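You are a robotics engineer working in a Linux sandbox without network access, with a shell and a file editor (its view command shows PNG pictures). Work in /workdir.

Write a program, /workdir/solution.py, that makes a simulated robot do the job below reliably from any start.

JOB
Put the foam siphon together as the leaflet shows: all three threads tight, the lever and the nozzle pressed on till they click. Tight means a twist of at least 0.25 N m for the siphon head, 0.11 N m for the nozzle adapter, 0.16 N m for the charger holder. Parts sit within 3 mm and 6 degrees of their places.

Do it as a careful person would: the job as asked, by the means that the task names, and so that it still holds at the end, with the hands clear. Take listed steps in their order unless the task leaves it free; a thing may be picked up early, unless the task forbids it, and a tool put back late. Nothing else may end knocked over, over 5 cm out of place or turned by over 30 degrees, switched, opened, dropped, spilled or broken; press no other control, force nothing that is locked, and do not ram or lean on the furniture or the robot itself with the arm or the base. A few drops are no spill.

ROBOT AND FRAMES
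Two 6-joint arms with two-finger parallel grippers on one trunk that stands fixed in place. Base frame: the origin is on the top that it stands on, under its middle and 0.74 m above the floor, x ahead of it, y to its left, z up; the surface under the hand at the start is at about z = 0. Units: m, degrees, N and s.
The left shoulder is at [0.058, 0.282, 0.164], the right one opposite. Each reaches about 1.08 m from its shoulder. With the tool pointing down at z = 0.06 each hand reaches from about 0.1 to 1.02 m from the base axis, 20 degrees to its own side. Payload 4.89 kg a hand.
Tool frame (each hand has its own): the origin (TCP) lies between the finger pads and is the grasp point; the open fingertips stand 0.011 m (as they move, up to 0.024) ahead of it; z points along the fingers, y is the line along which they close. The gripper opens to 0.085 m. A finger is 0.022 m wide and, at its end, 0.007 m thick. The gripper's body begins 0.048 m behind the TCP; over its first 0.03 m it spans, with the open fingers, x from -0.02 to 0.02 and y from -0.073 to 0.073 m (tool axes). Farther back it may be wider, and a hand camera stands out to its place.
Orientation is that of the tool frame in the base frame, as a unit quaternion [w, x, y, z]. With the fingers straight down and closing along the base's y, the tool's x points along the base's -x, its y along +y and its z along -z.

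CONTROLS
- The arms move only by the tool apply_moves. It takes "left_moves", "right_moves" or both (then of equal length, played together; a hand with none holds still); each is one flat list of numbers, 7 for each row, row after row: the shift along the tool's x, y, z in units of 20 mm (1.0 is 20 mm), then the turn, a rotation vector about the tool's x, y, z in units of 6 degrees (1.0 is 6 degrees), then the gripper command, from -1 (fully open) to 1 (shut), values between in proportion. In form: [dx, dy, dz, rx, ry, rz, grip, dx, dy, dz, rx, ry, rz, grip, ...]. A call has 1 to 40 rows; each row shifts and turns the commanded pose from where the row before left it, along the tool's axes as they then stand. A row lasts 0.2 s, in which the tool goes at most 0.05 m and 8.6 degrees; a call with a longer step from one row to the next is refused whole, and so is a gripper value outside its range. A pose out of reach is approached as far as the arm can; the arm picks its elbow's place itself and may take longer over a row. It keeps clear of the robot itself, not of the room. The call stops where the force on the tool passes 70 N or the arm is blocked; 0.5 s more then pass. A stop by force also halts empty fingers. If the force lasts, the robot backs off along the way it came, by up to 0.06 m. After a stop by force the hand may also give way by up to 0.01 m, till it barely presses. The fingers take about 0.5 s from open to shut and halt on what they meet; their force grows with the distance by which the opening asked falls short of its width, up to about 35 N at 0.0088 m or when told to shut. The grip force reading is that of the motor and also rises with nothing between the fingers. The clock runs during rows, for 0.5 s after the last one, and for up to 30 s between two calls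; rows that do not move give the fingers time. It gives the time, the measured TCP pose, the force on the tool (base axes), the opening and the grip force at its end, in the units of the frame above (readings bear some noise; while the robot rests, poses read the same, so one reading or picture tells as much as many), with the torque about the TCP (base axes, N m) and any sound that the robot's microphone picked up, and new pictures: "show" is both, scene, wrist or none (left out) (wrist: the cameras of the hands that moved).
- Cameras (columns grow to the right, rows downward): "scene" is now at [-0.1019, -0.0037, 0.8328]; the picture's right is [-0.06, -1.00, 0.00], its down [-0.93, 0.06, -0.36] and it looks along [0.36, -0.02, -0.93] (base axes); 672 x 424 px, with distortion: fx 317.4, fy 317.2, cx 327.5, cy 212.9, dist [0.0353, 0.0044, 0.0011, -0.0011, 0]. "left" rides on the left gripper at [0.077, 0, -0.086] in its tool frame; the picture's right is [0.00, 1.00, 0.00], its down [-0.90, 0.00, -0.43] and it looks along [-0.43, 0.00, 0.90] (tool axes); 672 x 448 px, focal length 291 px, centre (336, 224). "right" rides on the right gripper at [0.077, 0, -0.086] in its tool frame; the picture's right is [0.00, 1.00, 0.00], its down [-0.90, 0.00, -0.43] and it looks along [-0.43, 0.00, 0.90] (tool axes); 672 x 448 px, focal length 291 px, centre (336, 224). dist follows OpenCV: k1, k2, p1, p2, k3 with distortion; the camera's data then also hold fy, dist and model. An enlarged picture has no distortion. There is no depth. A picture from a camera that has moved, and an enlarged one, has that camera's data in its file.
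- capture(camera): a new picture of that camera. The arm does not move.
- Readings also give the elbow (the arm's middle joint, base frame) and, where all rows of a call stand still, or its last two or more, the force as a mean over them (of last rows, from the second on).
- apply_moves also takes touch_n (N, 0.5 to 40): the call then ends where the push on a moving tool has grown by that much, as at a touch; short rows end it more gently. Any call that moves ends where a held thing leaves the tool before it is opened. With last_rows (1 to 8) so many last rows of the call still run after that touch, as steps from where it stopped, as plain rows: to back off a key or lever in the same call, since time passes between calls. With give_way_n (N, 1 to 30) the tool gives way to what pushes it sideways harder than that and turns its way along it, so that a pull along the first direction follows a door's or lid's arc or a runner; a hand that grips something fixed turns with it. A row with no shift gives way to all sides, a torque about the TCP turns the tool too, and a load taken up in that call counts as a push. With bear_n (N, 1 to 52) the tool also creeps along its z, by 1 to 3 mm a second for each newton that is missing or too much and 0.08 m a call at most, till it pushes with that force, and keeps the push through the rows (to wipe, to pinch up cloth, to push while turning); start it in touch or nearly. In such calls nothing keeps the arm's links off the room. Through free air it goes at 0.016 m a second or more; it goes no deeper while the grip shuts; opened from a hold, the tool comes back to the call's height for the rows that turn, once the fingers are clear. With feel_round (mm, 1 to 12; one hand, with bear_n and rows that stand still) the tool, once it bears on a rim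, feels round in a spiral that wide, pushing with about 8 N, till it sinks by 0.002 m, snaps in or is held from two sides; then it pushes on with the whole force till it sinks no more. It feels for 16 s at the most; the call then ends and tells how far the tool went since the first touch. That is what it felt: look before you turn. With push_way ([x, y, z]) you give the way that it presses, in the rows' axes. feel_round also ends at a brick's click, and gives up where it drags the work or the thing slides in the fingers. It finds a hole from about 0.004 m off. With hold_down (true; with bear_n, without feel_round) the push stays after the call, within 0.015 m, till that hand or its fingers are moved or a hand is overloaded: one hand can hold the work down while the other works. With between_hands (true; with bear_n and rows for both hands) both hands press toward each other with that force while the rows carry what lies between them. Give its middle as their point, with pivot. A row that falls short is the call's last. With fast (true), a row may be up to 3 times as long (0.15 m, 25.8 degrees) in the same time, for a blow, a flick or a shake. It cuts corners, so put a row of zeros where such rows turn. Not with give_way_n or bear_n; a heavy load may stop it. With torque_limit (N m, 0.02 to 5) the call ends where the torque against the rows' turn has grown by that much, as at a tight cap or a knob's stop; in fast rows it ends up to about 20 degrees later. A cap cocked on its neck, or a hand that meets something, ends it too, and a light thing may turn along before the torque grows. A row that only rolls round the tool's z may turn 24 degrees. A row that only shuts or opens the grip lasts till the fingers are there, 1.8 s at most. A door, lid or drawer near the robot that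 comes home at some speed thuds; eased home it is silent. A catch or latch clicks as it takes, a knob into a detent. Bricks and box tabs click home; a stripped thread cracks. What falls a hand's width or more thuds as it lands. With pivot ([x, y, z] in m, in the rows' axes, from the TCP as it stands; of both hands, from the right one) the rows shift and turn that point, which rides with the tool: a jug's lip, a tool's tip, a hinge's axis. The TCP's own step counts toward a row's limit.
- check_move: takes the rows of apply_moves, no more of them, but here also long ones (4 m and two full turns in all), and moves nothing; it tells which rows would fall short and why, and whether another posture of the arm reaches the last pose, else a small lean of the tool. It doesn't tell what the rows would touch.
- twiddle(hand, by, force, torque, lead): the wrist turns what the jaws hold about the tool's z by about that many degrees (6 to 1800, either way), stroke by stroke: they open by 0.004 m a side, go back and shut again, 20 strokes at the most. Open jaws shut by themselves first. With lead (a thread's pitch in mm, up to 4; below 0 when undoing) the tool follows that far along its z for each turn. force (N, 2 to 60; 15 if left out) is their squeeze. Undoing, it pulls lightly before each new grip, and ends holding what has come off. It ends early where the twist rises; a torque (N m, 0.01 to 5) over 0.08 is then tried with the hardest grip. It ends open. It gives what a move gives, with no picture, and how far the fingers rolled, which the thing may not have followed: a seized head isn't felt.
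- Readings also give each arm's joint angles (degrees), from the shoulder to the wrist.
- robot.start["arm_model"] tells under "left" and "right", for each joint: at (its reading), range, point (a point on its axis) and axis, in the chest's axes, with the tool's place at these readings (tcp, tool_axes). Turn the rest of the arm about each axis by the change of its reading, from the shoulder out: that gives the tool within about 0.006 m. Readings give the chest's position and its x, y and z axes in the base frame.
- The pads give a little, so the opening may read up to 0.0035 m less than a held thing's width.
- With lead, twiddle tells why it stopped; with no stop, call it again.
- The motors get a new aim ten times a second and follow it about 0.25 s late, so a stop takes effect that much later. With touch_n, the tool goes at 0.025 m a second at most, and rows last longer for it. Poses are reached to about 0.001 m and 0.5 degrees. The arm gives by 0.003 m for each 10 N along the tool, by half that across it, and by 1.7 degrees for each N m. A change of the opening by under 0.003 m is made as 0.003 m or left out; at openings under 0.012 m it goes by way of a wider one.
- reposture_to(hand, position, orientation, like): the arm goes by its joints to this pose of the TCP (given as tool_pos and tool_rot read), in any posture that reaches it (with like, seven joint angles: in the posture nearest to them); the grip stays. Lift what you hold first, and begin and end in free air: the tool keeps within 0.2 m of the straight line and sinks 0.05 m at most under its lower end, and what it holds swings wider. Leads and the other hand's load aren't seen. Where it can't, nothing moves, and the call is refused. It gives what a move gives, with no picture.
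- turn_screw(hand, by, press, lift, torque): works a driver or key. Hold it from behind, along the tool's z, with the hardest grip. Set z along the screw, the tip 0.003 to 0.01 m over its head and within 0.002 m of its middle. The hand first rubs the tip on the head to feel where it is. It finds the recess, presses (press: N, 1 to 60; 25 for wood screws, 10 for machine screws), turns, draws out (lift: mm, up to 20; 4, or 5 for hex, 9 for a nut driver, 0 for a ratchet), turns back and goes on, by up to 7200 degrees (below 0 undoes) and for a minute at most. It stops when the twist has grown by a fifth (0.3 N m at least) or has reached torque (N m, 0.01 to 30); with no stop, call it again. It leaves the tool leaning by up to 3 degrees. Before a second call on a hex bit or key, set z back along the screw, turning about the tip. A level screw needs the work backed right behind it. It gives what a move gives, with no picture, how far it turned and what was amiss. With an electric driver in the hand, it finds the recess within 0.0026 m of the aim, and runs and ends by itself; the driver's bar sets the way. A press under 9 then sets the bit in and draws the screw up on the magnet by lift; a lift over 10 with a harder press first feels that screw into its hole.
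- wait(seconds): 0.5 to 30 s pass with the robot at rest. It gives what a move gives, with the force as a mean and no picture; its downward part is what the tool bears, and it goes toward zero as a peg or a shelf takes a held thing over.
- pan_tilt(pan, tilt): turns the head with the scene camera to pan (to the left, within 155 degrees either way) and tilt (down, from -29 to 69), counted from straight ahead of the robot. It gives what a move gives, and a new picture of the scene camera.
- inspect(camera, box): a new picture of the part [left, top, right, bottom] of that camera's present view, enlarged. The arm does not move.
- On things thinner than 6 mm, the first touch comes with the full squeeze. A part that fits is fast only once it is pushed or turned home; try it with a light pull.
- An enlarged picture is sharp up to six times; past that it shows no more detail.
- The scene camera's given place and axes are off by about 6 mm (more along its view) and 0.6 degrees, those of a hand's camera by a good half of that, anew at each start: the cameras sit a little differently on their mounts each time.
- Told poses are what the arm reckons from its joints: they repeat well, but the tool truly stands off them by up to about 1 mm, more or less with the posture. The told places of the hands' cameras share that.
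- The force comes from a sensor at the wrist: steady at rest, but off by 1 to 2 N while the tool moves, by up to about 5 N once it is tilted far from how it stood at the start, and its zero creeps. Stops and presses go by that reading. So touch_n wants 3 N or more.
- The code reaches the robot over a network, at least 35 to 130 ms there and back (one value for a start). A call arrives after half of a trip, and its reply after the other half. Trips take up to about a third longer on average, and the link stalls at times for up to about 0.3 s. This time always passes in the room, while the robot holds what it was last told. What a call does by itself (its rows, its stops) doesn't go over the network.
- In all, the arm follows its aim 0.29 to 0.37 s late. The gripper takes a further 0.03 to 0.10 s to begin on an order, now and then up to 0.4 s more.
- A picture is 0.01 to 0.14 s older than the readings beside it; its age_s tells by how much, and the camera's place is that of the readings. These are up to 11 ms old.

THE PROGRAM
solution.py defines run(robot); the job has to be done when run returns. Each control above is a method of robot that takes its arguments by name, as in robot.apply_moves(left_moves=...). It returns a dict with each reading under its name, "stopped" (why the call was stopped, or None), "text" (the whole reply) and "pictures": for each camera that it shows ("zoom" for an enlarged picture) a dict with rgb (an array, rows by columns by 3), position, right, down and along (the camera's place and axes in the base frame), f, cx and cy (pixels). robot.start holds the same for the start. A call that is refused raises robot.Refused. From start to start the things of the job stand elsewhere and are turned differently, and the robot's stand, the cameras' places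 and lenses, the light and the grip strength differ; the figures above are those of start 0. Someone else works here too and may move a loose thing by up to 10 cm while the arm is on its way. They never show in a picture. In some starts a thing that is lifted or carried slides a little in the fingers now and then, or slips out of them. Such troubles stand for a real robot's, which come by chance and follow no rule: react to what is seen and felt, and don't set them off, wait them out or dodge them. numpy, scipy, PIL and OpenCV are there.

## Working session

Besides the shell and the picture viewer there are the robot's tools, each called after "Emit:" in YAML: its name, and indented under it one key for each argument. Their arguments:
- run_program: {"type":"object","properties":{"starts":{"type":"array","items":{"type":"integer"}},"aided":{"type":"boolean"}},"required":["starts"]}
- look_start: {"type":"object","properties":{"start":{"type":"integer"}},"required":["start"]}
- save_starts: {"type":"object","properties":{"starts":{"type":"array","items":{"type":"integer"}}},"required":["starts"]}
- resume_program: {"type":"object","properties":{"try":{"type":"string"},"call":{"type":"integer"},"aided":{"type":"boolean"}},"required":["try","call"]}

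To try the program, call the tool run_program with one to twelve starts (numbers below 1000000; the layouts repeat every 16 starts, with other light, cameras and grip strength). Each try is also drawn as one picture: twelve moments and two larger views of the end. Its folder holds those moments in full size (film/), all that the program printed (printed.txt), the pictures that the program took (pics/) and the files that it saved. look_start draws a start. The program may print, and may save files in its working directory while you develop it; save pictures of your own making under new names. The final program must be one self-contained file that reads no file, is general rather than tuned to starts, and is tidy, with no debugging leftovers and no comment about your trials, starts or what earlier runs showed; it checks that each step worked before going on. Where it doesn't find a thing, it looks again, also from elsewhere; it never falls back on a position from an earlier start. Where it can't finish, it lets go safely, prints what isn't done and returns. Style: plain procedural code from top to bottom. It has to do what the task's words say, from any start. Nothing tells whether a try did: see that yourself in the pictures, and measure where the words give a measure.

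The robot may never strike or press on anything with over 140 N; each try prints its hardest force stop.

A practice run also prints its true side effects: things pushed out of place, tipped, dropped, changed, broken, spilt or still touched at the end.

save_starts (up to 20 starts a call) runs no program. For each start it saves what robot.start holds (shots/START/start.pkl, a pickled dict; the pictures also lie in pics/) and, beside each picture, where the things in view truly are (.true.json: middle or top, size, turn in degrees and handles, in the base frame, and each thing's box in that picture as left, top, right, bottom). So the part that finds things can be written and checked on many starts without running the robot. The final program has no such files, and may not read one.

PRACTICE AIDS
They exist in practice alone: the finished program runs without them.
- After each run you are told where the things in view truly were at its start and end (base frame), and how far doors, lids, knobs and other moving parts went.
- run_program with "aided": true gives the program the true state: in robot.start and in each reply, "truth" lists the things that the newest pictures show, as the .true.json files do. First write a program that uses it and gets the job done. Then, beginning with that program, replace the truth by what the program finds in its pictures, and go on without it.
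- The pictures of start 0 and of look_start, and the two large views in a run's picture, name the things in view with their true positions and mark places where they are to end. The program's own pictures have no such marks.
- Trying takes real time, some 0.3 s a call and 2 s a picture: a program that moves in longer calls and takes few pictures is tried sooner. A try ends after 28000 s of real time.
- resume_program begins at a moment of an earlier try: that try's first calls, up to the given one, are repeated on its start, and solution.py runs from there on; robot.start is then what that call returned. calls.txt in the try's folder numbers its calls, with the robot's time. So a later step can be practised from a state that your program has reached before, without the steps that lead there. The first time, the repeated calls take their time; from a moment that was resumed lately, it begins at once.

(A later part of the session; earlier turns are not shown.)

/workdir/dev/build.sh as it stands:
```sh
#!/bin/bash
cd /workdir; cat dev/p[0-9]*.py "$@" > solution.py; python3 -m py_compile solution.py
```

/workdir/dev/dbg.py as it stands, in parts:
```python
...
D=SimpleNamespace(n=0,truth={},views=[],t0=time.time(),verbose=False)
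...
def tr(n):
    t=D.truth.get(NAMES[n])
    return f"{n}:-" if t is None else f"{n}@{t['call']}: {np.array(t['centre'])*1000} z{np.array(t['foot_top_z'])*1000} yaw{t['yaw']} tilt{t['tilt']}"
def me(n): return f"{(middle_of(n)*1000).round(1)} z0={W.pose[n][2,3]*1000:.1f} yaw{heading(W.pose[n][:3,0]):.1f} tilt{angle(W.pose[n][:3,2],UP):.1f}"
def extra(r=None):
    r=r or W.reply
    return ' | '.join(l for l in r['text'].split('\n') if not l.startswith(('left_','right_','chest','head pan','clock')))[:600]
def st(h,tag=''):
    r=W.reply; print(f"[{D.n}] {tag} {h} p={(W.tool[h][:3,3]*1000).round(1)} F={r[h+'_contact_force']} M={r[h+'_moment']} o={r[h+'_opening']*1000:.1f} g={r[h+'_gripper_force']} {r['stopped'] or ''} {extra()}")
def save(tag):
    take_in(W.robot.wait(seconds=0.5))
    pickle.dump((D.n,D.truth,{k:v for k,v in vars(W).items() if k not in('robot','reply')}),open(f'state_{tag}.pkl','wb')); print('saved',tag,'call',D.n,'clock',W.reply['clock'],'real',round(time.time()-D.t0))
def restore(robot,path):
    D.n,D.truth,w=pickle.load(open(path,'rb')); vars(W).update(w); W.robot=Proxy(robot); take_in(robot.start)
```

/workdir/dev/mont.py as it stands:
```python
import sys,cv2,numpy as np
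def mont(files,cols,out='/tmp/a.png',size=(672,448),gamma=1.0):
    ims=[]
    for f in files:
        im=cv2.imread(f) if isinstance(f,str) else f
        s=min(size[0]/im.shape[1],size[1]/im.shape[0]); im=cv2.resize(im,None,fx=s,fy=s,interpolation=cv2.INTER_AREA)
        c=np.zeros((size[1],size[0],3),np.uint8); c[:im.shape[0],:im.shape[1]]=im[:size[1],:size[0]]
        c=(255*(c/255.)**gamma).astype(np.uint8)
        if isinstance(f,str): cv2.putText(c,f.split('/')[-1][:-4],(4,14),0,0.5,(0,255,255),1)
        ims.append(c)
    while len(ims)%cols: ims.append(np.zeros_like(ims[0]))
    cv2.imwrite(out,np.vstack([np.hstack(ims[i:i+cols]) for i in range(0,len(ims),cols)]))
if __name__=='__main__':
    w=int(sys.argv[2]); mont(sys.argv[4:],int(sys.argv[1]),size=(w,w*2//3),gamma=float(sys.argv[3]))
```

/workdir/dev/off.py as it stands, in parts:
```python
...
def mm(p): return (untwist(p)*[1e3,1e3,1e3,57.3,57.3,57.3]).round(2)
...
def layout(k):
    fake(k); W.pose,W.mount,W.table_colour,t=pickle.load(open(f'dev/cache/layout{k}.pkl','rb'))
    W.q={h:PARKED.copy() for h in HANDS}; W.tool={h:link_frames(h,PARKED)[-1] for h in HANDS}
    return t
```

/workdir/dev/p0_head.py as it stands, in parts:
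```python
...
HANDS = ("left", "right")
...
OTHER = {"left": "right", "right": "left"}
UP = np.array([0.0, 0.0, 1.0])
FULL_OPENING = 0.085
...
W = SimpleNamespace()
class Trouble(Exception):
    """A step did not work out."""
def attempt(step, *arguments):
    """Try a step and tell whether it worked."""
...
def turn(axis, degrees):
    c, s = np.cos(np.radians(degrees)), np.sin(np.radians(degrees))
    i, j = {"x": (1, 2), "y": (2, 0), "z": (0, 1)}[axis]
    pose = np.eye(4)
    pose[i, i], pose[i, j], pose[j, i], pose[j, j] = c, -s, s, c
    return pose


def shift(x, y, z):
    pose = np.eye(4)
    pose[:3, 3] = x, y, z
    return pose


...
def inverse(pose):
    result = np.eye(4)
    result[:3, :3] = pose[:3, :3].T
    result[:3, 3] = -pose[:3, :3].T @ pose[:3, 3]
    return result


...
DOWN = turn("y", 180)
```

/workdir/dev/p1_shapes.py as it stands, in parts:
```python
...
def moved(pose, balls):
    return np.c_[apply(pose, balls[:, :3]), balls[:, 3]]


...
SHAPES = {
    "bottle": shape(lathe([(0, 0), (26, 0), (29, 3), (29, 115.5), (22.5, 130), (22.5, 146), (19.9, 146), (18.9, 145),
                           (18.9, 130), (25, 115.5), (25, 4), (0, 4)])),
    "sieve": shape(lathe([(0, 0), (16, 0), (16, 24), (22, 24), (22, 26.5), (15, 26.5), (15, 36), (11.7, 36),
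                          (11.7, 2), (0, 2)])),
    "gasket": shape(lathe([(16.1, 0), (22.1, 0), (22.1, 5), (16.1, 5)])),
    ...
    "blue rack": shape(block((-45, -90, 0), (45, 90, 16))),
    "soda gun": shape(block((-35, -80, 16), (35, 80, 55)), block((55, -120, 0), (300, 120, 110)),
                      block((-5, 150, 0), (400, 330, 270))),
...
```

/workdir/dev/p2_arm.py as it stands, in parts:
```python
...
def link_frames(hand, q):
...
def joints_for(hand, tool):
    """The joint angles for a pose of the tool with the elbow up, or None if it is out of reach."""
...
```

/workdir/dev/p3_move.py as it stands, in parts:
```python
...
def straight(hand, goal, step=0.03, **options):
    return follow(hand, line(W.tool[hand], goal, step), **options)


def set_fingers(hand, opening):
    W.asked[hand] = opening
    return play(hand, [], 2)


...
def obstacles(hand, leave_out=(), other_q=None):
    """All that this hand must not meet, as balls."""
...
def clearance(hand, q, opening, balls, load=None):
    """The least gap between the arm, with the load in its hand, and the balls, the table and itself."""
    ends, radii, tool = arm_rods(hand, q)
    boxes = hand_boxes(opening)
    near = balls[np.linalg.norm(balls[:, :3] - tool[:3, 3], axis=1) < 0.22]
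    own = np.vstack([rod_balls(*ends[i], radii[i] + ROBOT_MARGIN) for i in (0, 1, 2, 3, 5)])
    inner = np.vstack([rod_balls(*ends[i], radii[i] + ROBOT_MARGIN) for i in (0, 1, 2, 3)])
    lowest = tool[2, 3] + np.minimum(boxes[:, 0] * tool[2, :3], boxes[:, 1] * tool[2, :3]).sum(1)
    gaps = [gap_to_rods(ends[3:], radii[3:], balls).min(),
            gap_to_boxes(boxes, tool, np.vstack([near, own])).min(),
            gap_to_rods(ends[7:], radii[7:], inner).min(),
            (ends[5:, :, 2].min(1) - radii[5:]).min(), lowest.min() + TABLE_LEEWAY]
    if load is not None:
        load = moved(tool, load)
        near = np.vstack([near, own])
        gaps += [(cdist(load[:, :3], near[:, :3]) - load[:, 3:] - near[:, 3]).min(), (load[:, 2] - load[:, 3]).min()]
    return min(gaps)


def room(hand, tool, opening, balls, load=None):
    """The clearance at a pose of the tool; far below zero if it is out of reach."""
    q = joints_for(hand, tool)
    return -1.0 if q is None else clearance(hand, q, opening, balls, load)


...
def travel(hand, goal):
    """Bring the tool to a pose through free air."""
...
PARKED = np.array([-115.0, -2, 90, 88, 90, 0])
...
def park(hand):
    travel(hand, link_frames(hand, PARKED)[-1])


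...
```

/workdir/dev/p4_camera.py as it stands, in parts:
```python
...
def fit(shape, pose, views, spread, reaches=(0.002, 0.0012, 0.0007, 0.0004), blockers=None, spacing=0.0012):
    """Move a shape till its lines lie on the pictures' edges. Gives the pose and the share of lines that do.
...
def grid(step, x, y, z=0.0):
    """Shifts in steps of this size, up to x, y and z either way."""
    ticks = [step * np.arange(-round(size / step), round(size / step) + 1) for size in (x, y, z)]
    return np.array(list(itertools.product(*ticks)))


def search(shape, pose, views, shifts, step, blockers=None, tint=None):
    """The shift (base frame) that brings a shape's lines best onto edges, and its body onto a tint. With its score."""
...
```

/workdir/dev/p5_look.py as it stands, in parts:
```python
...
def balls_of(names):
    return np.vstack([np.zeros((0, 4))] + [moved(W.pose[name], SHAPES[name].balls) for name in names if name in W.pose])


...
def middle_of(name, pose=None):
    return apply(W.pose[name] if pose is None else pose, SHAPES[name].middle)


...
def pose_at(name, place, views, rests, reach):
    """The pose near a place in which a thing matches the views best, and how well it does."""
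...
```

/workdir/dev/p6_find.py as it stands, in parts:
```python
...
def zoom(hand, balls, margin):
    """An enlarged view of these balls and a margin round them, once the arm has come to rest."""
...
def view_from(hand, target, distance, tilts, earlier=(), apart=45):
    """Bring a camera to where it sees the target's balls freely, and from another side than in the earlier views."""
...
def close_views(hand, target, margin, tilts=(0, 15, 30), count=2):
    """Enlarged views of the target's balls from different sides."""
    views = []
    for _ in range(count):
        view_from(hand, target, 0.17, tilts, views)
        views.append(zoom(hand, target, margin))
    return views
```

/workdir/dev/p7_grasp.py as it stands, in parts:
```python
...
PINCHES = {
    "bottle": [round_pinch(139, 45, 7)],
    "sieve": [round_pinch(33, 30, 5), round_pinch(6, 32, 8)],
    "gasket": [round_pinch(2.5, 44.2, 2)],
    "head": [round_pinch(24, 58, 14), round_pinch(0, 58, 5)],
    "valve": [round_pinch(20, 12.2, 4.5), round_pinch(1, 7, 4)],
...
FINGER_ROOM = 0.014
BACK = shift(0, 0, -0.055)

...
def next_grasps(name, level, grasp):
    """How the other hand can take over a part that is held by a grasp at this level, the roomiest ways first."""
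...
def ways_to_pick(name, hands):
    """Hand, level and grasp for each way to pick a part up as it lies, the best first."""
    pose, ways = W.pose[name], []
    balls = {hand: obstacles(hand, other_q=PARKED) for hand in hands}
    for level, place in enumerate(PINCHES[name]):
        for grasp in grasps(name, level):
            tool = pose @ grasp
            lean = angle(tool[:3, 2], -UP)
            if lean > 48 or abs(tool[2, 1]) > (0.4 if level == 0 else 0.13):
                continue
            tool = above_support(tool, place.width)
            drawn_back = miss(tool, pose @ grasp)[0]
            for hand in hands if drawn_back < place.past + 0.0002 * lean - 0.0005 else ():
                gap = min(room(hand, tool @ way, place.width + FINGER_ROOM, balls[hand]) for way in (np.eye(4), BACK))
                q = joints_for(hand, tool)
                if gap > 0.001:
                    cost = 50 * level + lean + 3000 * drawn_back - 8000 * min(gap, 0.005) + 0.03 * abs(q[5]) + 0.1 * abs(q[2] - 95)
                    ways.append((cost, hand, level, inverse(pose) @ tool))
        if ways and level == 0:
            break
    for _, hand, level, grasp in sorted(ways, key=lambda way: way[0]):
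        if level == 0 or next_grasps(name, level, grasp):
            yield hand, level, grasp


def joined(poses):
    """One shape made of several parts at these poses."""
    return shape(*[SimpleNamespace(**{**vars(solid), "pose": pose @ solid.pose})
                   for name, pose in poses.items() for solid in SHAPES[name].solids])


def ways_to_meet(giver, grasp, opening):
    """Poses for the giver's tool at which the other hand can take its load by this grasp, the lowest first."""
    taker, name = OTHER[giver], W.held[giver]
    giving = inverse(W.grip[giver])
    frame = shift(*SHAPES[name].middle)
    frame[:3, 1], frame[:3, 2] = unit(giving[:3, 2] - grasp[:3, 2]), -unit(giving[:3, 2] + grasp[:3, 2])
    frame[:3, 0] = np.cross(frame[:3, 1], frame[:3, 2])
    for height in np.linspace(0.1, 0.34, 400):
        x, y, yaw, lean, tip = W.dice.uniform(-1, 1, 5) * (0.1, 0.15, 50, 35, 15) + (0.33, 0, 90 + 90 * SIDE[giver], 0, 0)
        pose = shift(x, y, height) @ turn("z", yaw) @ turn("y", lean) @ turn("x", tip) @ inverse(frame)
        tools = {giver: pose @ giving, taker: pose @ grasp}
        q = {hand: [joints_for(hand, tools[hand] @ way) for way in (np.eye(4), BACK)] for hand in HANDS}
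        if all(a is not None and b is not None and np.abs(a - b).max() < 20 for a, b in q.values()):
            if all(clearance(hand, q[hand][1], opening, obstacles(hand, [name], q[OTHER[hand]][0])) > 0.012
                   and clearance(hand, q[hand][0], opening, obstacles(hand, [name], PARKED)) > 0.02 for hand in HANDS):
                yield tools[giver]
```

```bash
cd /workdir; python3 - <<'E'
p='/workdir/dev/p7_grasp.py'; s=open(p).read()
s=s.replace("BACK = shift(0, 0, -0.055)","BACK = shift(0, 0, -0.06)")
s=s.replace("    balls = {hand: obstacles(hand, other_q=PARKED) for hand in hands}\n","    own = moved(pose, SHAPES[name].balls) - (0, 0, 0, 0.003)\n    balls = {hand: np.vstack([obstacles(hand, [name], PARKED), own]) for hand in hands}\n")
s=s.replace("(0.4 if level == 0 else 0.13)","(0.4 if level == 0 else 0.14)")
s=s.replace("q[OTHER[hand]][0])) > 0.012","q[OTHER[hand]][0])) > 0.003")
s+='''

def grip_measured(hand):
    """See how the load sits in the fingers. Tells how well it matches the picture."""
    name = W.held[hand]
    load, nothing = joined({name: W.grip[hand]}), np.zeros((0, 4))
    view = zoom(hand, moved(W.tool[hand], load.balls), 0.008)
    guess, _ = search(load, view.tool, [view], grid(0.001, 0.008, 0, 0.008) @ view.tool[:3, :3].T, 0.001, nothing)
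    fits = [fit(load, pose, [view], (0.003, 0.001, 0.003, 1, 6, 1), FINE, nothing, 0.0008) for pose in (view.tool, guess)]
    pose, agreement = max(fits, key=lambda result: result[1])
    W.grip[hand] = inverse(view.tool) @ pose @ W.grip[hand]
    W.pose[name] = W.tool[hand] @ W.grip[hand]
    return agreement


FINE = (0.002, 0.0012, 0.0007, 0.0004, 0.0003)


def close_on(hand, name, width):
    """Shut the fingers on a part and note how it sits in them."""
    set_fingers(hand, width - 0.002 if name == "gasket" else 0)
    if not -0.005 < W.opening[hand] - width < 0.003:
        raise Trouble(f"the fingers closed to {W.opening[hand]:.3f} m on the {name}")
    W.held[hand], W.grip[hand] = name, inverse(W.tool[hand]) @ W.pose[name]


def let_go(hand, room=FINGER_ROOM):
    W.held[hand] = None
    set_fingers(hand, min(W.opening[hand] + room, FULL_OPENING))


def pick(hand, name, level, grasp):
    width = PINCHES[name][level].width
    set_fingers(hand, width + FINGER_ROOM)
    travel(hand, W.pose[name] @ grasp @ BACK)
    view = zoom(hand, balls_of([name]), 0.01)
    pose, agreement = fit(SHAPES[name], W.pose[name], [view], (0.001, 0.001, 0.001, 1, 1, 1), FINE, balls_of(set(W.pose) - {name}))
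    print("  hover", name, round(agreement, 2), mm(inverse(W.pose[name]) @ pose))
    W.pose[name] = pose
    goal = pose @ grasp
    straight(hand, goal @ shift(0, 0, -0.04))
    straight(hand, goal, touch_n=6)
    st(hand, "down")
    close_on(hand, name, width)
    st(hand, "shut")
    straight(hand, shift(*0.06 * (pose[:3, 2] if name == "gasket" else UP)) @ W.tool[hand])
    st(hand, "up")


def hand_over(giver, level):
    taker, name = OTHER[giver], W.held[giver]
    width = PINCHES[name][level - 1].width
    set_fingers(taker, width + FINGER_ROOM)
    for grasp in next_grasps(name, level, inverse(W.grip[giver]))[:8]:
        for tool in itertools.islice(ways_to_meet(giver, grasp, width + FINGER_ROOM), 3):
            if attempt(travel, giver, tool) and attempt(travel, taker, W.pose[name] @ grasp @ BACK):
                break
        else:
            continue
        break
    else:
        raise Trouble("no way to hand over")
    views = [zoom(hand, balls_of([name]), 0.01) for hand in (taker, giver)]
    D.views += [(name, 'meet', W.pose[name], views)]
    nothing = np.zeros((0, 4))
    pose, agreement = fit(SHAPES[name], W.pose[name], views, (0.003, 0.003, 0.003, 4, 4, 4), (0.003, 0.002, 0.0012), nothing)
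    print("  meet", name, round(agreement, 2), mm(inverse(W.pose[name]) @ pose))
    pose2, agreement = fit(SHAPES[name], pose, views[:1], (0.0005, 0.0005, 0.0005, 0.5, 0.5, 0.5), FINE[1:], nothing)
    print("  meet", name, round(agreement, 2), mm(inverse(pose) @ pose2))
    straight(taker, pose2 @ grasp @ shift(0, 0, -0.04))
    straight(taker, pose2 @ grasp, touch_n=5)
    st(taker, "at"); print(mm(inverse(pose2 @ grasp) @ W.tool[taker]))
    W.pose[name], W.held[giver] = pose2, None
    close_on(taker, name, width)
    st(taker, "shut")
    let_go(giver)
    straight(giver, W.tool[giver] @ BACK)
    st(taker, "alone")
'''
open(p,'w').write(s)
E
cat > dev/p8_build.py <<'E'


# ---------------------------------------------------------------- building

def ways_to_hold(hand):
    """Poses in which a hand can hold the bottle from the side, with its camera underneath."""
    x, y, z = W.pose["bottle"][:3, 3]
    balls = obstacles(hand, ["bottle"], PARKED)
    found = []
    for yaw, tilt, height in itertools.product(range(0, 360, 10), (55, 62, 70), (0.07, 0.085, 0.1)):
        tool = shift(x, y, z + height) @ turn("z", yaw) @ turn("y", -tilt) @ DOWN
        gap = min(room(hand, tool @ way, FULL_OPENING, balls) for way in (np.eye(4), shift(0, 0, -0.07)))
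        if gap > 0.004:
            found.append((gap, yaw, tilt, height, tool))
    return found
E
cat > /tmp/a.py <<'E'
exec(open('dev/off.py').read())
for k in map(int,sys.argv[1:]):
    layout(k); out=[]
    for n in ('sieve','gasket','head'): del W.pose[n]
    for h in HANDS:
        F=ways_to_hold(h); out.append(f"{h}: "+' '.join(f"{t}/{z}:{[f[1] for f in F if f[2]==t and f[3]==z][:1]}{len([f for f in F if f[2]==t and f[3]==z])}" for t,z in ((55,.07),(55,.1),(62,.085),(70,.085),(70,.1))))
    print(k,W.pose['bottle'][:2,3].round(2),*out)
E
export OMP_NUM_THREADS=1; python3 /tmp/a.py 0 1 2 3 4 5 6 7 > /tmp/o1 2>&1 & python3 /tmp/a.py 8 9 10 11 12 13 14 15 > /tmp/o2 2>&1; wait; cat /tmp/o1 /tmp/o2
```

```text
0 [0.29 0.04] left: 55/0.07:[30]16 55/0.1:[30]19 62/0.085:[40]16 70/0.085:[50]6 70/0.1:[50]9 right: 55/0.07:[20]20 55/0.1:[20]22 62/0.085:[30]18 70/0.085:[80]6 70/0.1:[80]11
1 [0.32 0.11] left: 55/0.07:[0]15 55/0.1:[0]17 62/0.085:[0]13 70/0.085:[0]8 70/0.1:[0]9 right: 55/0.07:[30]17 55/0.1:[30]20 62/0.085:[30]13 70/0.085:[40]4 70/0.1:[40]6
2 [0.31 0.01] left: 55/0.07:[30]17 55/0.1:[20]19 62/0.085:[30]14 70/0.085:[50]7 70/0.1:[50]10 right: 55/0.07:[20]20 55/0.1:[10]24 62/0.085:[20]17 70/0.085:[40]8 70/0.1:[20]13
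3 [0.12 0.1 ] left: 55/0.07:[160]4 55/0.1:[160]6 62/0.085:[170]3 70/0.085:[200]1 70/0.1:[190]2 right: 55/0.07:[110]12 55/0.1:[110]14 62/0.085:[110]11 70/0.085:[120]6 70/0.1:[110]9
4 [0.3  0.05] left: 55/0.07:[30]17 55/0.1:[0]20 62/0.085:[40]15 70/0.085:[50]9 70/0.1:[50]9 right: 55/0.07:[20]21 55/0.1:[20]21 62/0.085:[30]20 70/0.085:[30]5 70/0.1:[30]15
5 [ 0.38 -0.08] left: 55/0.07:[30]17 55/0.1:[0]24 62/0.085:[30]16 70/0.085:[50]9 70/0.1:[50]13 right: 55/0.07:[80]12 55/0.1:[0]20 62/0.085:[80]10 70/0.085:[90]6 70/0.1:[80]7
6 [0.22 0.04] left: 55/0.07:[50]18 55/0.1:[50]19 62/0.085:[50]15 70/0.085:[50]5 70/0.1:[50]10 right: 55/0.07:[40]21 55/0.1:[30]23 62/0.085:[40]15 70/0.085:[110]4 70/0.1:[110]7
7 [0.27 0.06] left: 55/0.07:[40]11 55/0.1:[40]17 62/0.085:[40]12 70/0.085:[40]4 70/0.1:[40]7 right: 55/0.07:[30]17 55/0.1:[30]21 62/0.085:[30]16 70/0.085:[40]8 70/0.1:[40]8
8 [ 0.31 -0.05] left: 55/0.07:[30]21 55/0.1:[20]22 62/0.085:[30]19 70/0.085:[40]13 70/0.1:[40]17 right: 55/0.07:[0]20 55/0.1:[0]21 62/0.085:[10]16 70/0.085:[10]11 70/0.1:[10]13
9 [0.13 0.1 ] left: 55/0.07:[160]8 55/0.1:[160]9 62/0.085:[170]6 70/0.085:[180]2 70/0.1:[180]5 right: 55/0.07:[110]14 55/0.1:[110]16 62/0.085:[110]13 70/0.085:[110]5 70/0.1:[110]11
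10 [0.03 0.17] left: 55/0.07:[0]8 55/0.1:[0]7 62/0.085:[0]7 70/0.085:[0]3 70/0.1:[0]3 right: 55/0.07:[140]9 55/0.1:[120]11 62/0.085:[140]9 70/0.085:[160]7 70/0.1:[140]9
11 [ 0.14 -0.14] left: 55/0.07:[20]14 55/0.1:[20]19 62/0.085:[20]13 70/0.085:[30]8 70/0.1:[30]10 right: 55/0.07:[0]8 55/0.1:[0]11 62/0.085:[0]7 70/0.085:[140]3 70/0.1:[150]2
12 [0.06 0.12] left: 55/0.07:[170]4 55/0.1:[160]6 62/0.085:[170]5 70/0.085:[190]2 70/0.1:[180]3 right: 55/0.07:[170]9 55/0.1:[160]11 62/0.085:[170]6 70/0.085:[190]3 70/0.1:[160]6
13 [0.12 0.08] left: 55/0.07:[160]8 55/0.1:[160]8 62/0.085:[160]8 70/0.085:[180]5 70/0.1:[180]5 right: 55/0.07:[140]9 55/0.1:[140]11 62/0.085:[140]9 70/0.085:[140]7 70/0.1:[140]7
14 [0.39 0.04] left: 55/0.07:[10]18 55/0.1:[0]23 62/0.085:[10]17 70/0.085:[60]9 70/0.1:[60]11 right: 55/0.07:[10]18 55/0.1:[0]24 62/0.085:[10]16 70/0.085:[30]11 70/0.1:[20]13
15 [0.39 0.07] left: 55/0.07:[0]16 55/0.1:[0]19 62/0.085:[0]15 70/0.085:[0]9 70/0.1:[0]10 right: 55/0.07:[0]19 55/0.1:[0]22 62/0.085:[20]17 70/0.085:[90]3 70/0.1:[30]10
```

```bash
cd /workdir; cat > dev/p8_build.py <<'E'


# ---------------------------------------------------------------- building

def ways_to_hold(hand):
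    """Poses in which a hand can hold the bottle from the side, with its camera underneath."""
    balls = obstacles(hand, (), PARKED)
    poses = [shift(*W.pose["bottle"][:2, 3], height) @ turn("z", yaw) @ turn("y", -tilt) @ DOWN @ shift(0, 0, -0.008)
             for tilt, height in ((62, 0.075), (55, 0.08), (65, 0.1)) for yaw in range(0, 360, 10)]
    return [pose for pose in poses if min(room(hand, pose @ way, FULL_OPENING, balls) for way in (np.eye(4), BACK)) > 0.005]


def move_siphon(change):
    for name in W.built:
        W.pose[name] = change @ W.pose[name]


def siphon_measured(hand):
    top = W.pose["head" if "head" in W.built else "bottle"]
    siphon = joined({name: inverse(top) @ W.pose[name] for name in W.built})
    balls = balls_of(W.built)
    view = zoom(hand, balls[balls[:, 2] > 0.135], 0.012)
    blockers = balls_of(set(W.pose) - set(W.built))
    guess, _ = search(siphon, top, [view], grid(0.001, 0.008, 0.008), 0.001, blockers)
    pose, agreement = fit(siphon, guess, [view], (0.003, 0.003, 0.0005, 0.3, 0.3, 3), FINE, blockers)
    print("  siphon", round(agreement, 2), mm(inverse(top) @ pose))
    D.views += [('siphon', list(W.built), pose, [view])]
    move_siphon(pose @ inverse(top))
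    return agreement


def hold_bottle(hand, pose):
    set_fingers(hand, FULL_OPENING)
    travel(hand, pose @ BACK)
    straight(hand, pose, touch_n=6)
    st(hand, "at bottle")
    set_fingers(hand, 0)
    st(hand, "holds")
E
cat >> dev/dbg.py <<'E'
def closelook(h,n):
    V=close_views(h,balls_of([n]),0.02)
    B=balls_of(set(W.pose)-{n})
    p,m=pose_at(n,middle_of(n),V,SHAPES[n].rests[:3 if n=='lever' else 1],0.008)
    p,a=fit(SHAPES[n],p,V,(.003,.003,.003,6,6,6),FINE[:3],B); W.pose[n]=p
    D.views+=[(n,'close',p,V)]
    print('close',round(m,2),round(a,2),me(n),tr(n))
def fetch0(n,hands=HANDS):
    h,l,g=next(ways_to_pick(n,hands)); park(OTHER[h]); set_fingers(h,FULL_OPENING); closelook(h,n)
    h,l,g=next(ways_to_pick(n,[h])); pick(h,n,l,g)
    g0=W.grip[h].copy(); a=grip_measured(h); print('  grip',round(a,2),mm(W.grip[h]@inverse(g0)),tr(n),me(n))
    while l:
        hand_over(h,l); h,l=OTHER[h],l-1
        g0=W.grip[h].copy(); a=grip_measured(h); print('  grip',round(a,2),mm(W.grip[h]@inverse(g0)),tr(n),me(n))
    return h
def goal_for(h,seat,spin): return seat@turn('z',spin)@inverse(W.grip[h])
def best_spin(h,seat,spins=range(0,360,15)):
    B=obstacles(h,W.built,PARKED); S=balls_of(W.built); res=[]
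    for s in spins:
        g=goal_for(h,seat,s); q=joints_for(h,g)
        if q is None: continue
        gap=min(room(h,g,W.opening[h]+.008,np.vstack([B,S])),room(h,g@shift(-.04,0,-.07),W.opening[h],B))
        res.append((min(gap,.004)*1e5-abs(q[5]),s,gap))
    return max(res)[1]
def dump(): pickle.dump(D.views,open('views.pkl','wb'))
def peek(h,names,tilt=(50,60)):
    B=balls_of(W.built); B=B[B[:,2]>.12]
    view_from(h,B,0.19,tilt); v=zoom(h,B,0.01); D.views+=[('peek',list(W.built),{n:W.pose[n] for n in W.built},[v])]
    for n in names: print('   ',tr(n),'|',me(n))
E
cat > dev/t1.py <<'E'
def run(robot):
    try: run1(robot)
    finally: dump()
def run1(robot):
    restore(robot,'/workdir/runs/010_start0/state_survey.pkl')
    W.built=['bottle']; W.pose['bottle']=shift(*W.pose['bottle'][:2,3],0)
    park('right'); park('left')
    for pan in (110,-110): robot.pan_tilt(pan=pan,tilt=40); D.n+=1
    for n,entry,z in (('sieve',.146,.122),('gasket',.158,.1486)):
        h=fetch0(n)
        seat=lambda z: shift(*W.pose['bottle'][:2,3],z)
        s=best_spin(h,seat(z))
        travel(h,goal_for(h,seat(entry),s)@shift(-.04,0,-.05))
        siphon_measured(h); print(tr('bottle'),me('bottle'))
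        g0=W.grip[h].copy(); a=grip_measured(h); print('  grip',round(a,2),mm(W.grip[h]@inverse(g0)),tr(n),me(n))
        straight(h,goal_for(h,seat(entry+.012),s)); straight(h,goal_for(h,seat(entry+.004),s)); st(h,'above'); print(me(n))
        save(n+'_above')
        straight(h,goal_for(h,seat(z-.004),s),step=0.002,touch_n=4); st(h,'in'); print(me(n))
        let_go(h); W.built.append(n); straight(h,W.tool[h]@BACK)
        peek(h,W.built)
        save(n)
    h=fetch0('head'); n='head'
    s=best_spin(h,seat(.13))
    travel(h,goal_for(h,seat(.158),s)@shift(-.04,0,-.05))
    siphon_measured(h)
    o=OTHER[h]; B=obstacles(o,W.built); H=sorted(ways_to_hold(o),key=lambda p:-min(room(o,p@BACK,.085,B),.05)+.0003*abs(joints_for(o,p)[4]-90))
    hold_bottle(o,H[0]); siphon_measured(h); print(tr('bottle'),me('bottle'))
    g0=W.grip[h].copy(); a=grip_measured(h); print('  grip',round(a,2),mm(W.grip[h]@inverse(g0)),tr(n),me(n))
    straight(h,goal_for(h,seat(.170),s)); straight(h,goal_for(h,seat(.16),s)); st(h,'above'); print(me(n))
    save('head_above')
    straight(h,goal_for(h,seat(.126),s),step=0.002,touch_n=5); st(h,'in'); print(me(n))
    zoom(h,balls_of([n]),.01); print(tr(n))
    save('head_in')
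E
dev/build.sh dev/dbg.py dev/t1.py
```

```text
(no output)
```

Emit:
resume_program:
  try: "010_start0"
  call: 36
  aided: true

```text
start 0: the program crashed; ended at 88 s after 0 calls; force stops 0; side effects: none; picture: runs/011_start0/film.png
truly, at the start (base frame, m): siphon bottle middle [0.295, 0.043, 0.073], turned -170.0 degrees; infusion sieve middle [0.38, 0.203, 0.018], turned -84.0 degrees; head gasket middle [0.24, 0.15, 0.023], turned 90.0 degrees; piston valve middle [0.178, 0.19, 0.012], turned 179.0 degrees; gas charger middle [0.144, -0.162, 0.033], turned 38.0 degrees; siphon head middle [0.087, 0.148, 0.028], turned 38.0 degrees; nozzle adapter middle [0.205, -0.216, 0.011], turned 28.0 degrees; siphon lever middle [0.406, 0.116, 0.008], turned -36.0 degrees; charger holder middle [0.161, 0.053, 0.015], turned -117.0 degrees; foam nozzle middle [0.111, -0.018, 0.008], turned 63.0 degrees; siphon leaflet middle [0.587, 0.032, 0.133], turned -90.0 degrees; gun valve middle [0.347, -0.401, 0.029], turned 90.0 degrees
truly, at the end (base frame, m): siphon bottle middle [0.295, 0.043, 0.073], turned -170.0 degrees; infusion sieve middle [0.38, 0.203, 0.018], turned -84.0 degrees; head gasket middle [0.24, 0.15, 0.023], turned 90.0 degrees; piston valve middle [0.178, 0.19, 0.012], turned 179.0 degrees; gas charger middle [0.144, -0.162, 0.033], turned 38.0 degrees; siphon head middle [0.087, 0.148, 0.028], turned 38.0 degrees; nozzle adapter middle [0.205, -0.216, 0.011], turned 28.0 degrees; siphon lever middle [0.406, 0.116, 0.008], turned -36.0 degrees; charger holder middle [0.161, 0.053, 0.015], turned -117.0 degrees; foam nozzle middle [0.111, -0.018, 0.008], turned 63.0 degrees; charger rack middle [0.32, -0.138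, 0.019], turned -123.0 degrees; siphon leaflet middle [0.587, 0.032, 0.133], turned -90.0 degrees; sieve rack middle [0.28, 0.195, 0.017], turned -90.0 degrees; gun valve middle [0.347, -0.401, 0.029], turned 90.0 degrees; gun valve middle [0.302, -0.401, 0.029], turned 90.0 degrees; gun valve middle [0.257, -0.401, 0.029], turned 90.0 degrees
Traceback (most recent call last):
  File "solution.py", line 1296, in run
    try: run1(robot)
         ~~~~^^^^^^^
  File "solution.py", line 1301, in run1
    park('right'); park('left')
    ~~~~^^^^^^^^^
  File "solution.py", line 507, in park
    travel(hand, link_frames(hand, PARKED)[-1])
    ~~~~~~^^^^^^^^^^^^^^^^^^^^^^^^^^^^^^^^^^^^^
  File "solution.py", line 489, in travel
    raise Trouble(f"the {hand} hand has no room there")
<run_path>.Trouble: the right hand has no room there
```

```bash
cd /workdir; cat > /tmp/a.py <<'E'
exec(open('dev/off.py').read())
layout(0)
T=link_frames('right',PARKED)[-1]; print(T,joints_for('right',T),room('right',T,.085,obstacles('right')))
import pickle
n,t,w=pickle.load(open('runs/010_start0/state_survey.pkl','rb')); vars(W).update(w)
print(room('right',T,.085,obstacles('right')),W.q)
for n in W.pose: print(n,W.pose[n][:3,3],room('right',T,.085,balls_of([n])))
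E
python3 /tmp/a.py
```

```text
[[ 0.4226  0.9063 -0.     -0.0201]
 [ 0.9063 -0.4226 -0.     -0.9089]
 [-0.      0.     -1.      0.3604]
 [ 0.      0.      0.      1.    ]] [-115.   -2.   90.   88.   90.   -0.] -0.0027056171996192764
-0.0026908828486080123 {'left': array([-115. ,  -11.9,   91.8,   79.8,   90. ,    0. ]), 'right': array([  33.5,   -4.8,  105.9,  100.9,   90. , -146.6])}
leaflet [ 0.5878  0.0318 -0.0001] 0.11483324907311628
blue rack [ 0.2803 -0.426  -0.0002] 0.096030515097896
soda gun [ 0.2803 -0.426  -0.0002] -0.0026908828486080123
black rack [ 0.2802  0.1947 -0.0007] 0.11483324907311628
white rack [ 0.3205 -0.1381 -0.0007] 0.11483324907311628
bottle [0.2949 0.0431 0.0004] 0.11483324907311628
gasket [0.2403 0.1497 0.0206] 0.11483324907311628
nozzle [ 0.1018 -0.0372  0.008 ] 0.11483324907311628
charger [ 0.1441 -0.1626 -0.0009] 0.11483324907311628
holder [0.1351 0.0681 0.0134] 0.11483324907311628
head [ 0.0866  0.1478 -0.0005] 0.11483324907311628
sieve [0.3801 0.2024 0.0003] 0.11483324907311628
lever [0.3907 0.1073 0.007 ] 0.11483324907311628
valve [ 0.1777  0.19   -0.0002] 0.11483324907311628
adapter [ 0.1959 -0.2015  0.0083] 0.11483324907311628
```

```bash
cd /workdir; sed -i 's/block((55, -120, 0), (300, 120, 110))/block((55, -120, 0), (300, 120, 80))/' dev/p1_shapes.py; sed -i 's/gap_to_rods(ends\[3:\], radii\[3:\], balls)/gap_to_rods(ends[2:], radii[2:], balls)/' dev/p3_move.py; python3 /tmp/a.py | head -9; dev/build.sh dev/dbg.py dev/t1.py
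```

```text
[[ 0.4226  0.9063 -0.     -0.0201]
 [ 0.9063 -0.4226 -0.     -0.9089]
 [-0.      0.     -1.      0.3604]
 [ 0.      0.      0.      1.    ]] [-115.   -2.   90.   88.   90.   -0.] 0.012754360504104879
0.012785116432975505 {'left': array([-115. ,  -11.9,   91.8,   79.8,   90. ,    0. ]), 'right': array([  33.5,   -4.8,  105.9,  100.9,   90. , -146.6])}
leaflet [ 0.5878  0.0318 -0.0001] 0.11483324907311628
blue rack [ 0.2803 -0.426  -0.0002] 0.08396449421122153
soda gun [ 0.2803 -0.426  -0.0002] 0.012785116432975505
black rack [ 0.2802  0.1947 -0.0007] 0.11483324907311628
```

Emit:
resume_program:
  try: "010_start0"
  call: 36
  aided: true

```text
start 0: the program ran to its end; ended at 276 s after 106 calls; force stops 0; side effects: fs bottle is still touched; fs head is still touched; picture: runs/012_start0/film.png
truly, at the start (base frame, m): siphon bottle middle [0.295, 0.043, 0.073], turned -170.0 degrees; infusion sieve middle [0.38, 0.203, 0.018], turned -84.0 degrees; head gasket middle [0.24, 0.15, 0.023], turned 90.0 degrees; piston valve middle [0.178, 0.19, 0.012], turned 179.0 degrees; gas charger middle [0.144, -0.162, 0.033], turned 38.0 degrees; siphon head middle [0.087, 0.148, 0.028], turned 38.0 degrees; nozzle adapter middle [0.205, -0.216, 0.011], turned 28.0 degrees; siphon lever middle [0.406, 0.116, 0.008], turned -36.0 degrees; charger holder middle [0.161, 0.053, 0.015], turned -117.0 degrees; foam nozzle middle [0.111, -0.018, 0.008], turned 63.0 degrees; siphon leaflet middle [0.587, 0.032, 0.133], turned -90.0 degrees; gun valve middle [0.347, -0.401, 0.029], turned 90.0 degrees
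truly, at the end (base frame, m): siphon bottle middle [0.295, 0.043, 0.073], turned -170.0 degrees; siphon head middle [0.295, 0.043, 0.168], turned 15.0 degrees; charger holder middle [0.161, 0.053, 0.015], turned -117.0 degrees; sieve rack middle [0.28, 0.195, 0.017], turned -90.0 degrees; charger rack middle [0.32, -0.138, 0.019], turned -123.0 degrees; siphon leaflet middle [0.587, 0.032, 0.133], turned -90.0 degrees

    gasket@105: [240. 149.  22.] z[19. 26.] yaw91.0 tilt2 | [294.6  43.7 152.9] z0=150.4 yaw0.1 tilt0.2
saved gasket call 106 clock 211.1 real 87
close 0.82 0.74 [ 86.9 147.9  27.9] z0=-0.1 yaw38.5 tilt0.1 head@113: [ 87. 148.  28.] z[ 0. 56.] yaw38.0 tilt0
  hover head 0.59 [ 0.15  0.58  0.    0.18 -0.47 -0.18]
[119] down right p=[ 86.7 148.7  29.5] F=[-0.2, -0.5, 0.5] M=[0.04, 0.0, 0.04] o=72.4 g=0.1  right joints allow a turn about the tool's z of: [170.0, -180.0]
[120] shut right p=[ 86.7 148.6  29.6] F=[-0.1, 0.0, 0.7] M=[-0.04, 0.0, 0.03] o=57.2 g=34.8  right joints allow a turn about the tool's z of: [170.0, -180.0]
[121] up right p=[ 86.7 148.1  89.8] F=[-0.6, -0.1, -1.5] M=[-0.01, -0.06, 0.01] o=57.2 g=35.0  right joints allow a turn about the tool's z of: [170.0, -180.0]
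  grip 0.62 [-0.11 -0.08 -0.12 -0.06  0.23  0.37] head@123: [ 86. 147.  88.] z[ 60. 116.] yaw38.0 tilt0 [ 86.6 147.7  88.2] z0=60.2 yaw37.9 tilt0.3
  siphon 0.54 [-0.01  0.46 -0.1   0.04  0.12  0.24]
[130] at bottle left p=[288.6  45.8  84.7] F=[-2.7, -0.4, 0.6] M=[0.06, -0.14, 0.07] o=85.1 g=0.0  left joints allow a turn about the tool's z of: [190.0, -150.0]
[131] holds left p=[288.4  45.9  85. ] F=[-2.2, -0.6, 1.1] M=[0.08, -0.07, 0.06] o=58.0 g=35.0  left joints allow a turn about the tool's z of: [190.0, -150.0]
  siphon 0.48 [ 0.41 -0.02  0.31  0.01 -0.03 -0.18]
bottle@133: [295.  44.  73.] z[  0. 146.] yaw-170.0 tilt0 [295.1  43.5  72.6] z0=-0.4 yaw0.2 tilt0.1
  grip 0.59 [ 0.01 -0.02 -0.03 -0.15  0.05  0.1 ] head@135: [322.  71. 236.] z[208. 264.] yaw15.0 tilt1 [322.7  71.1 236. ] z0=208.0 yaw15.0 tilt0.4
[137] above right p=[295.2  43.4 189.6] F=[-0.3, -0.6, -0.9] M=[0.07, -0.02, 0.05] o=57.2 g=34.7  right joints allow a turn about the tool's z of: [170.0, -170.0]
[295.   43.1 188.1] z0=160.1 yaw15.0 tilt0.3
saved head_above call 138 clock 271.1 real 149
[139] in right p=[295.5  43.8 169.5] F=[0.3, -0.4, 1.4] M=[0.1, 0.13, -0.02] o=57.2 g=33.9 stopped in row 14 (right hand): the force on the tool changed by as much as was asked; the commanded pose now lies on the row's line, as far along as the tool got right joints allow a turn about the tool's z of: [170.0, -170.0] | stopped in row 14 (right hand): the force on the tool changed by as much as was asked; the commanded pose now lies on the row's line, as far along as the tool got
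[295.3  43.5 168. ] z0=140.0 yaw15.0 tilt0.2
head@141: [295.  43. 168.] z[140. 196.] yaw15.0 tilt0
saved head_in call 142 clock 276.4 real 162
```

```bash
cd /workdir; sed -i "s/'chest','head pan','clock'))/'chest','head pan','clock','left joints','right joints'))/" dev/dbg.py; head -36 runs/012_start0/printed.txt | sed 's/\(left\|right\) joints allow[^]]*\]//' | cut -c1-260; ls runs/012_start0/pics | grep png | tr '\n' ' '
```

```text
close 0.87 0.78 [379.8 202.8  17.7] z0=-0.3 yaw-0.0 tilt0.2 sieve@49: [380. 203.  18.] z[ 0. 36.] yaw-84.0 tilt0
  hover sieve 0.61 [-0.21 -0.49  0.82 -0.66  0.03  0.  ]
[55] down right p=[379.9 202.6  53.2] F=[-0.4, -0.1, 0.4] M=[0.01, -0.03, 0.02] o=44.5 g=0.1  
[56] shut right p=[379.9 202.6  53.4] F=[-0.6, -0.4, 0.6] M=[0.01, -0.06, 0.01] o=29.6 g=34.6  
[57] up right p=[379.4 202.6 112.9] F=[0.1, -0.4, -0.5] M=[0.04, 0.03, 0.0] o=29.6 g=34.2  
  grip 0.54 [-0.65 -0.2   0.6   0.01 -0.44 -0.  ] sieve@59: [380. 203.  78.] z[60. 96.] yaw-84.0 tilt0 [379.8 203.2  77.4] z0=59.4 yaw-0.0 tilt0.1
  siphon 0.77 [-0.24 -0.11 -0.08 -0.1   0.06 -0.04]
bottle@62: [295.  43.  73.] z[  0. 146.] yaw-170.0 tilt0 [294.7  43.1  72.9] z0=-0.1 yaw-0.0 tilt0.1
  grip 0.58 [ 0.06 -0.01 -0.33 -0.08  0.46 -0.  ] sieve@64: [323.  72. 214.] z[196. 232.] yaw-98.0 tilt0 [323.3  71.6 214.1] z0=196.1 yaw-14.9 tilt0.6
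[66] above right p=[294.3  42.7 202.8] F=[0.0, -0.5, 0.5] M=[0.06, 0.01, 0.01] o=29.6 g=35.2  
[294.7  43.2 167.6] z0=149.6 yaw-15.0 tilt0.1
saved sieve_above call 67 clock 150.6 real 47
[68] in right p=[294.   42.8 175.5] F=[-0.3, -0.2, 0.7] M=[0.03, -0.04, 0.02] o=29.6 g=34.6 stopped in row 17 (right hand): the force on the tool changed by as much as was asked; the commanded pose now lies on the row's line, as far along as the tool got  | st
[294.8  43.5 140.3] z0=122.3 yaw-15.0 tilt0.6
    bottle@73: [295.  43.  73.] z[  0. 146.] yaw-170.0 tilt0 | [294.7  43.1  72.9] z0=-0.1 yaw-0.0 tilt0.1
    sieve@73: [295.  43. 140.] z[122. 158.] yaw-98.0 tilt0 | [294.8  43.5 140.3] z0=122.3 yaw-15.0 tilt0.6
saved sieve call 74 clock 163.2 real 55
close 0.95 0.8 [240.5 149.7  22.4] z0=19.9 yaw0.1 tilt1.6 gasket@81: [240. 150.  23.] z[20. 25.] yaw90.0 tilt0
  hover gasket 0.77 [-0.68  0.11  0.77  1.6   0.24 -0.  ]
[87] down right p=[239.6 149.3  42.6] F=[0.0, -0.5, 0.6] M=[0.05, 0.02, 0.03] o=58.3 g=0.1  
[88] shut right p=[239.6 149.3  42.5] F=[-0.4, -0.6, 0.7] M=[0.06, -0.04, 0.03] o=44.5 g=5.6  
[89] up right p=[239.6 149.8  98.1] F=[-0.5, -0.5, 0.3] M=[0.04, -0.03, 0.0] o=42.4 g=0.0 stopped in row 3 (right hand): the held thing left the tool; the commanded pose is now the measured one  | stopped in row 3 (right hand): the held thing left the tool; th
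  grip 0.05 [-7.11  0.27  0.75 -0.05  0.45 -0.  ] gasket@91: [240. 149.  22.] z[19. 26.] yaw91.0 tilt2 [243.  156.6  78.4] z0=75.9 yaw0.1 tilt0.3
  siphon 0.7 [-0.04  0.03 -0.56  0.04 -0.06  0.2 ]
bottle@94: [295.  43.  73.] z[  0. 146.] yaw-170.0 tilt0 [294.6  43.1  72.4] z0=-0.6 yaw0.2 tilt0.1
  grip 0.07 [ 0.16  0.07 -3.31 -0.21 -1.71 -0.01] gasket@96: [240. 149.  22.] z[19. 26.] yaw91.0 tilt2 [314.2  77.7 214.6] z0=212.1 yaw0.2 tilt1.7
[98] above right p=[291.1  36.6 181.1] F=[-0.1, -0.9, 0.3] M=[0.1, -0.01, 0.03] o=42.4 g=0.0  
[294.5  43.3 164.4] z0=161.9 yaw-0.2 tilt0.1
saved gasket_above call 99 clock 199.9 real 79
[100] in right p=[291.3  37.  169.6] F=[0.6, -0.5, 0.9] M=[0.06, 0.07, 0.04] o=42.4 g=0.3 stopped in row 9 (right hand): the force on the tool changed by as much as was asked; the commanded pose now lies on the row's line, as far along as the tool got  | stopp
[294.6  43.7 152.9] z0=150.4 yaw0.1 tilt0.2
    bottle@105: [295.  43.  73.] z[  0. 146.] yaw-170.0 tilt0 | [294.6  43.1  72.4] z0=-0.6 yaw0.2 tilt0.1
    sieve@105: [295.  43. 140.] z[122. 158.] yaw-98.0 tilt0 | [294.6  43.5 139.8] z0=121.8 yaw-14.8 tilt0.7
    gasket@105: [240. 149.  22.] z[19. 26.] yaw91.0 tilt2 | [294.6  43.7 152.9] z0=150.4 yaw0.1 tilt0.2
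saved gasket call 106 clock 211.1 real 87
close 0.82 0.74 [ 86.9 147.9  27.9] z0=-0.1 yaw38.5 tilt0.1 head@113: [ 87. 148.  28.] z[ 0. 56.] yaw38.0 tilt0
053_scene.png 054_scene.png 060_zoom.png 064_zoom.png 069_zoom.png 076_zoom.png 079_zoom.png 081_zoom.png 092_zoom.png 098_zoom.png 101_zoom.png 106_zoom.png 112_zoom.png 116_zoom.png 118_zoom.png 128_zoom.png 134_zoom.png 137_zoom.png 142_zoom.png 148_zoom.png 152_zoom.png 160_zoom.png 162_zoom.png 169_zoom.png 
```

View /workdir/runs/012_start0/film.png

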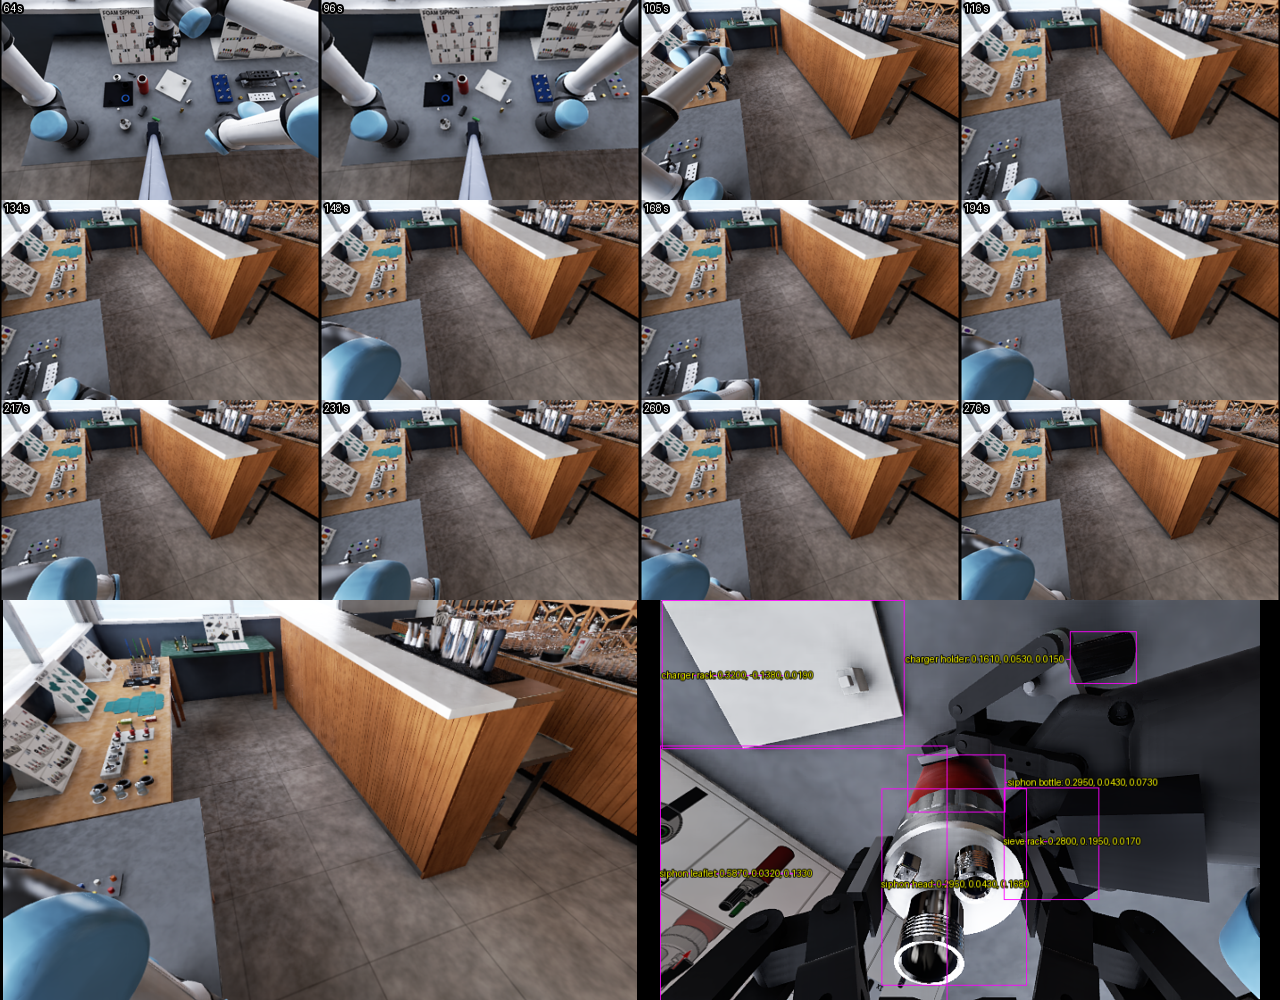

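```bash
cd /workdir; P=runs/012_start0/pics; python3 dev/mont.py 3 560 0.8 $P/053_scene.png $P/092_zoom.png $P/101_zoom.png $P/106_zoom.png $P/081_zoom.png $P/076_zoom.png; grep -n "left the tool" -B1 -A1 runs/012_start0/printed.txt | tail -2 | cut -c1-600
```

```text
22:[89] up right p=[239.6 149.8  98.1] F=[-0.5, -0.5, 0.3] M=[0.04, -0.03, 0.0] o=42.4 g=0.0 stopped in row 3 (right hand): the held thing left the tool; the commanded pose is now the measured one right joints allow a turn about the tool's z of: [170.0, -170.0] | stopped in row 3 (right hand): the held thing left the tool; the commanded pose is now the measured one
23-  grip 0.05 [-7.11  0.27  0.75 -0.05  0.45 -0.  ] gasket@91: [240. 149.  22.] z[19. 26.] yaw91.0 tilt2 [243.  156.6  78.4] z0=75.9 yaw0.1 tilt0.3
```

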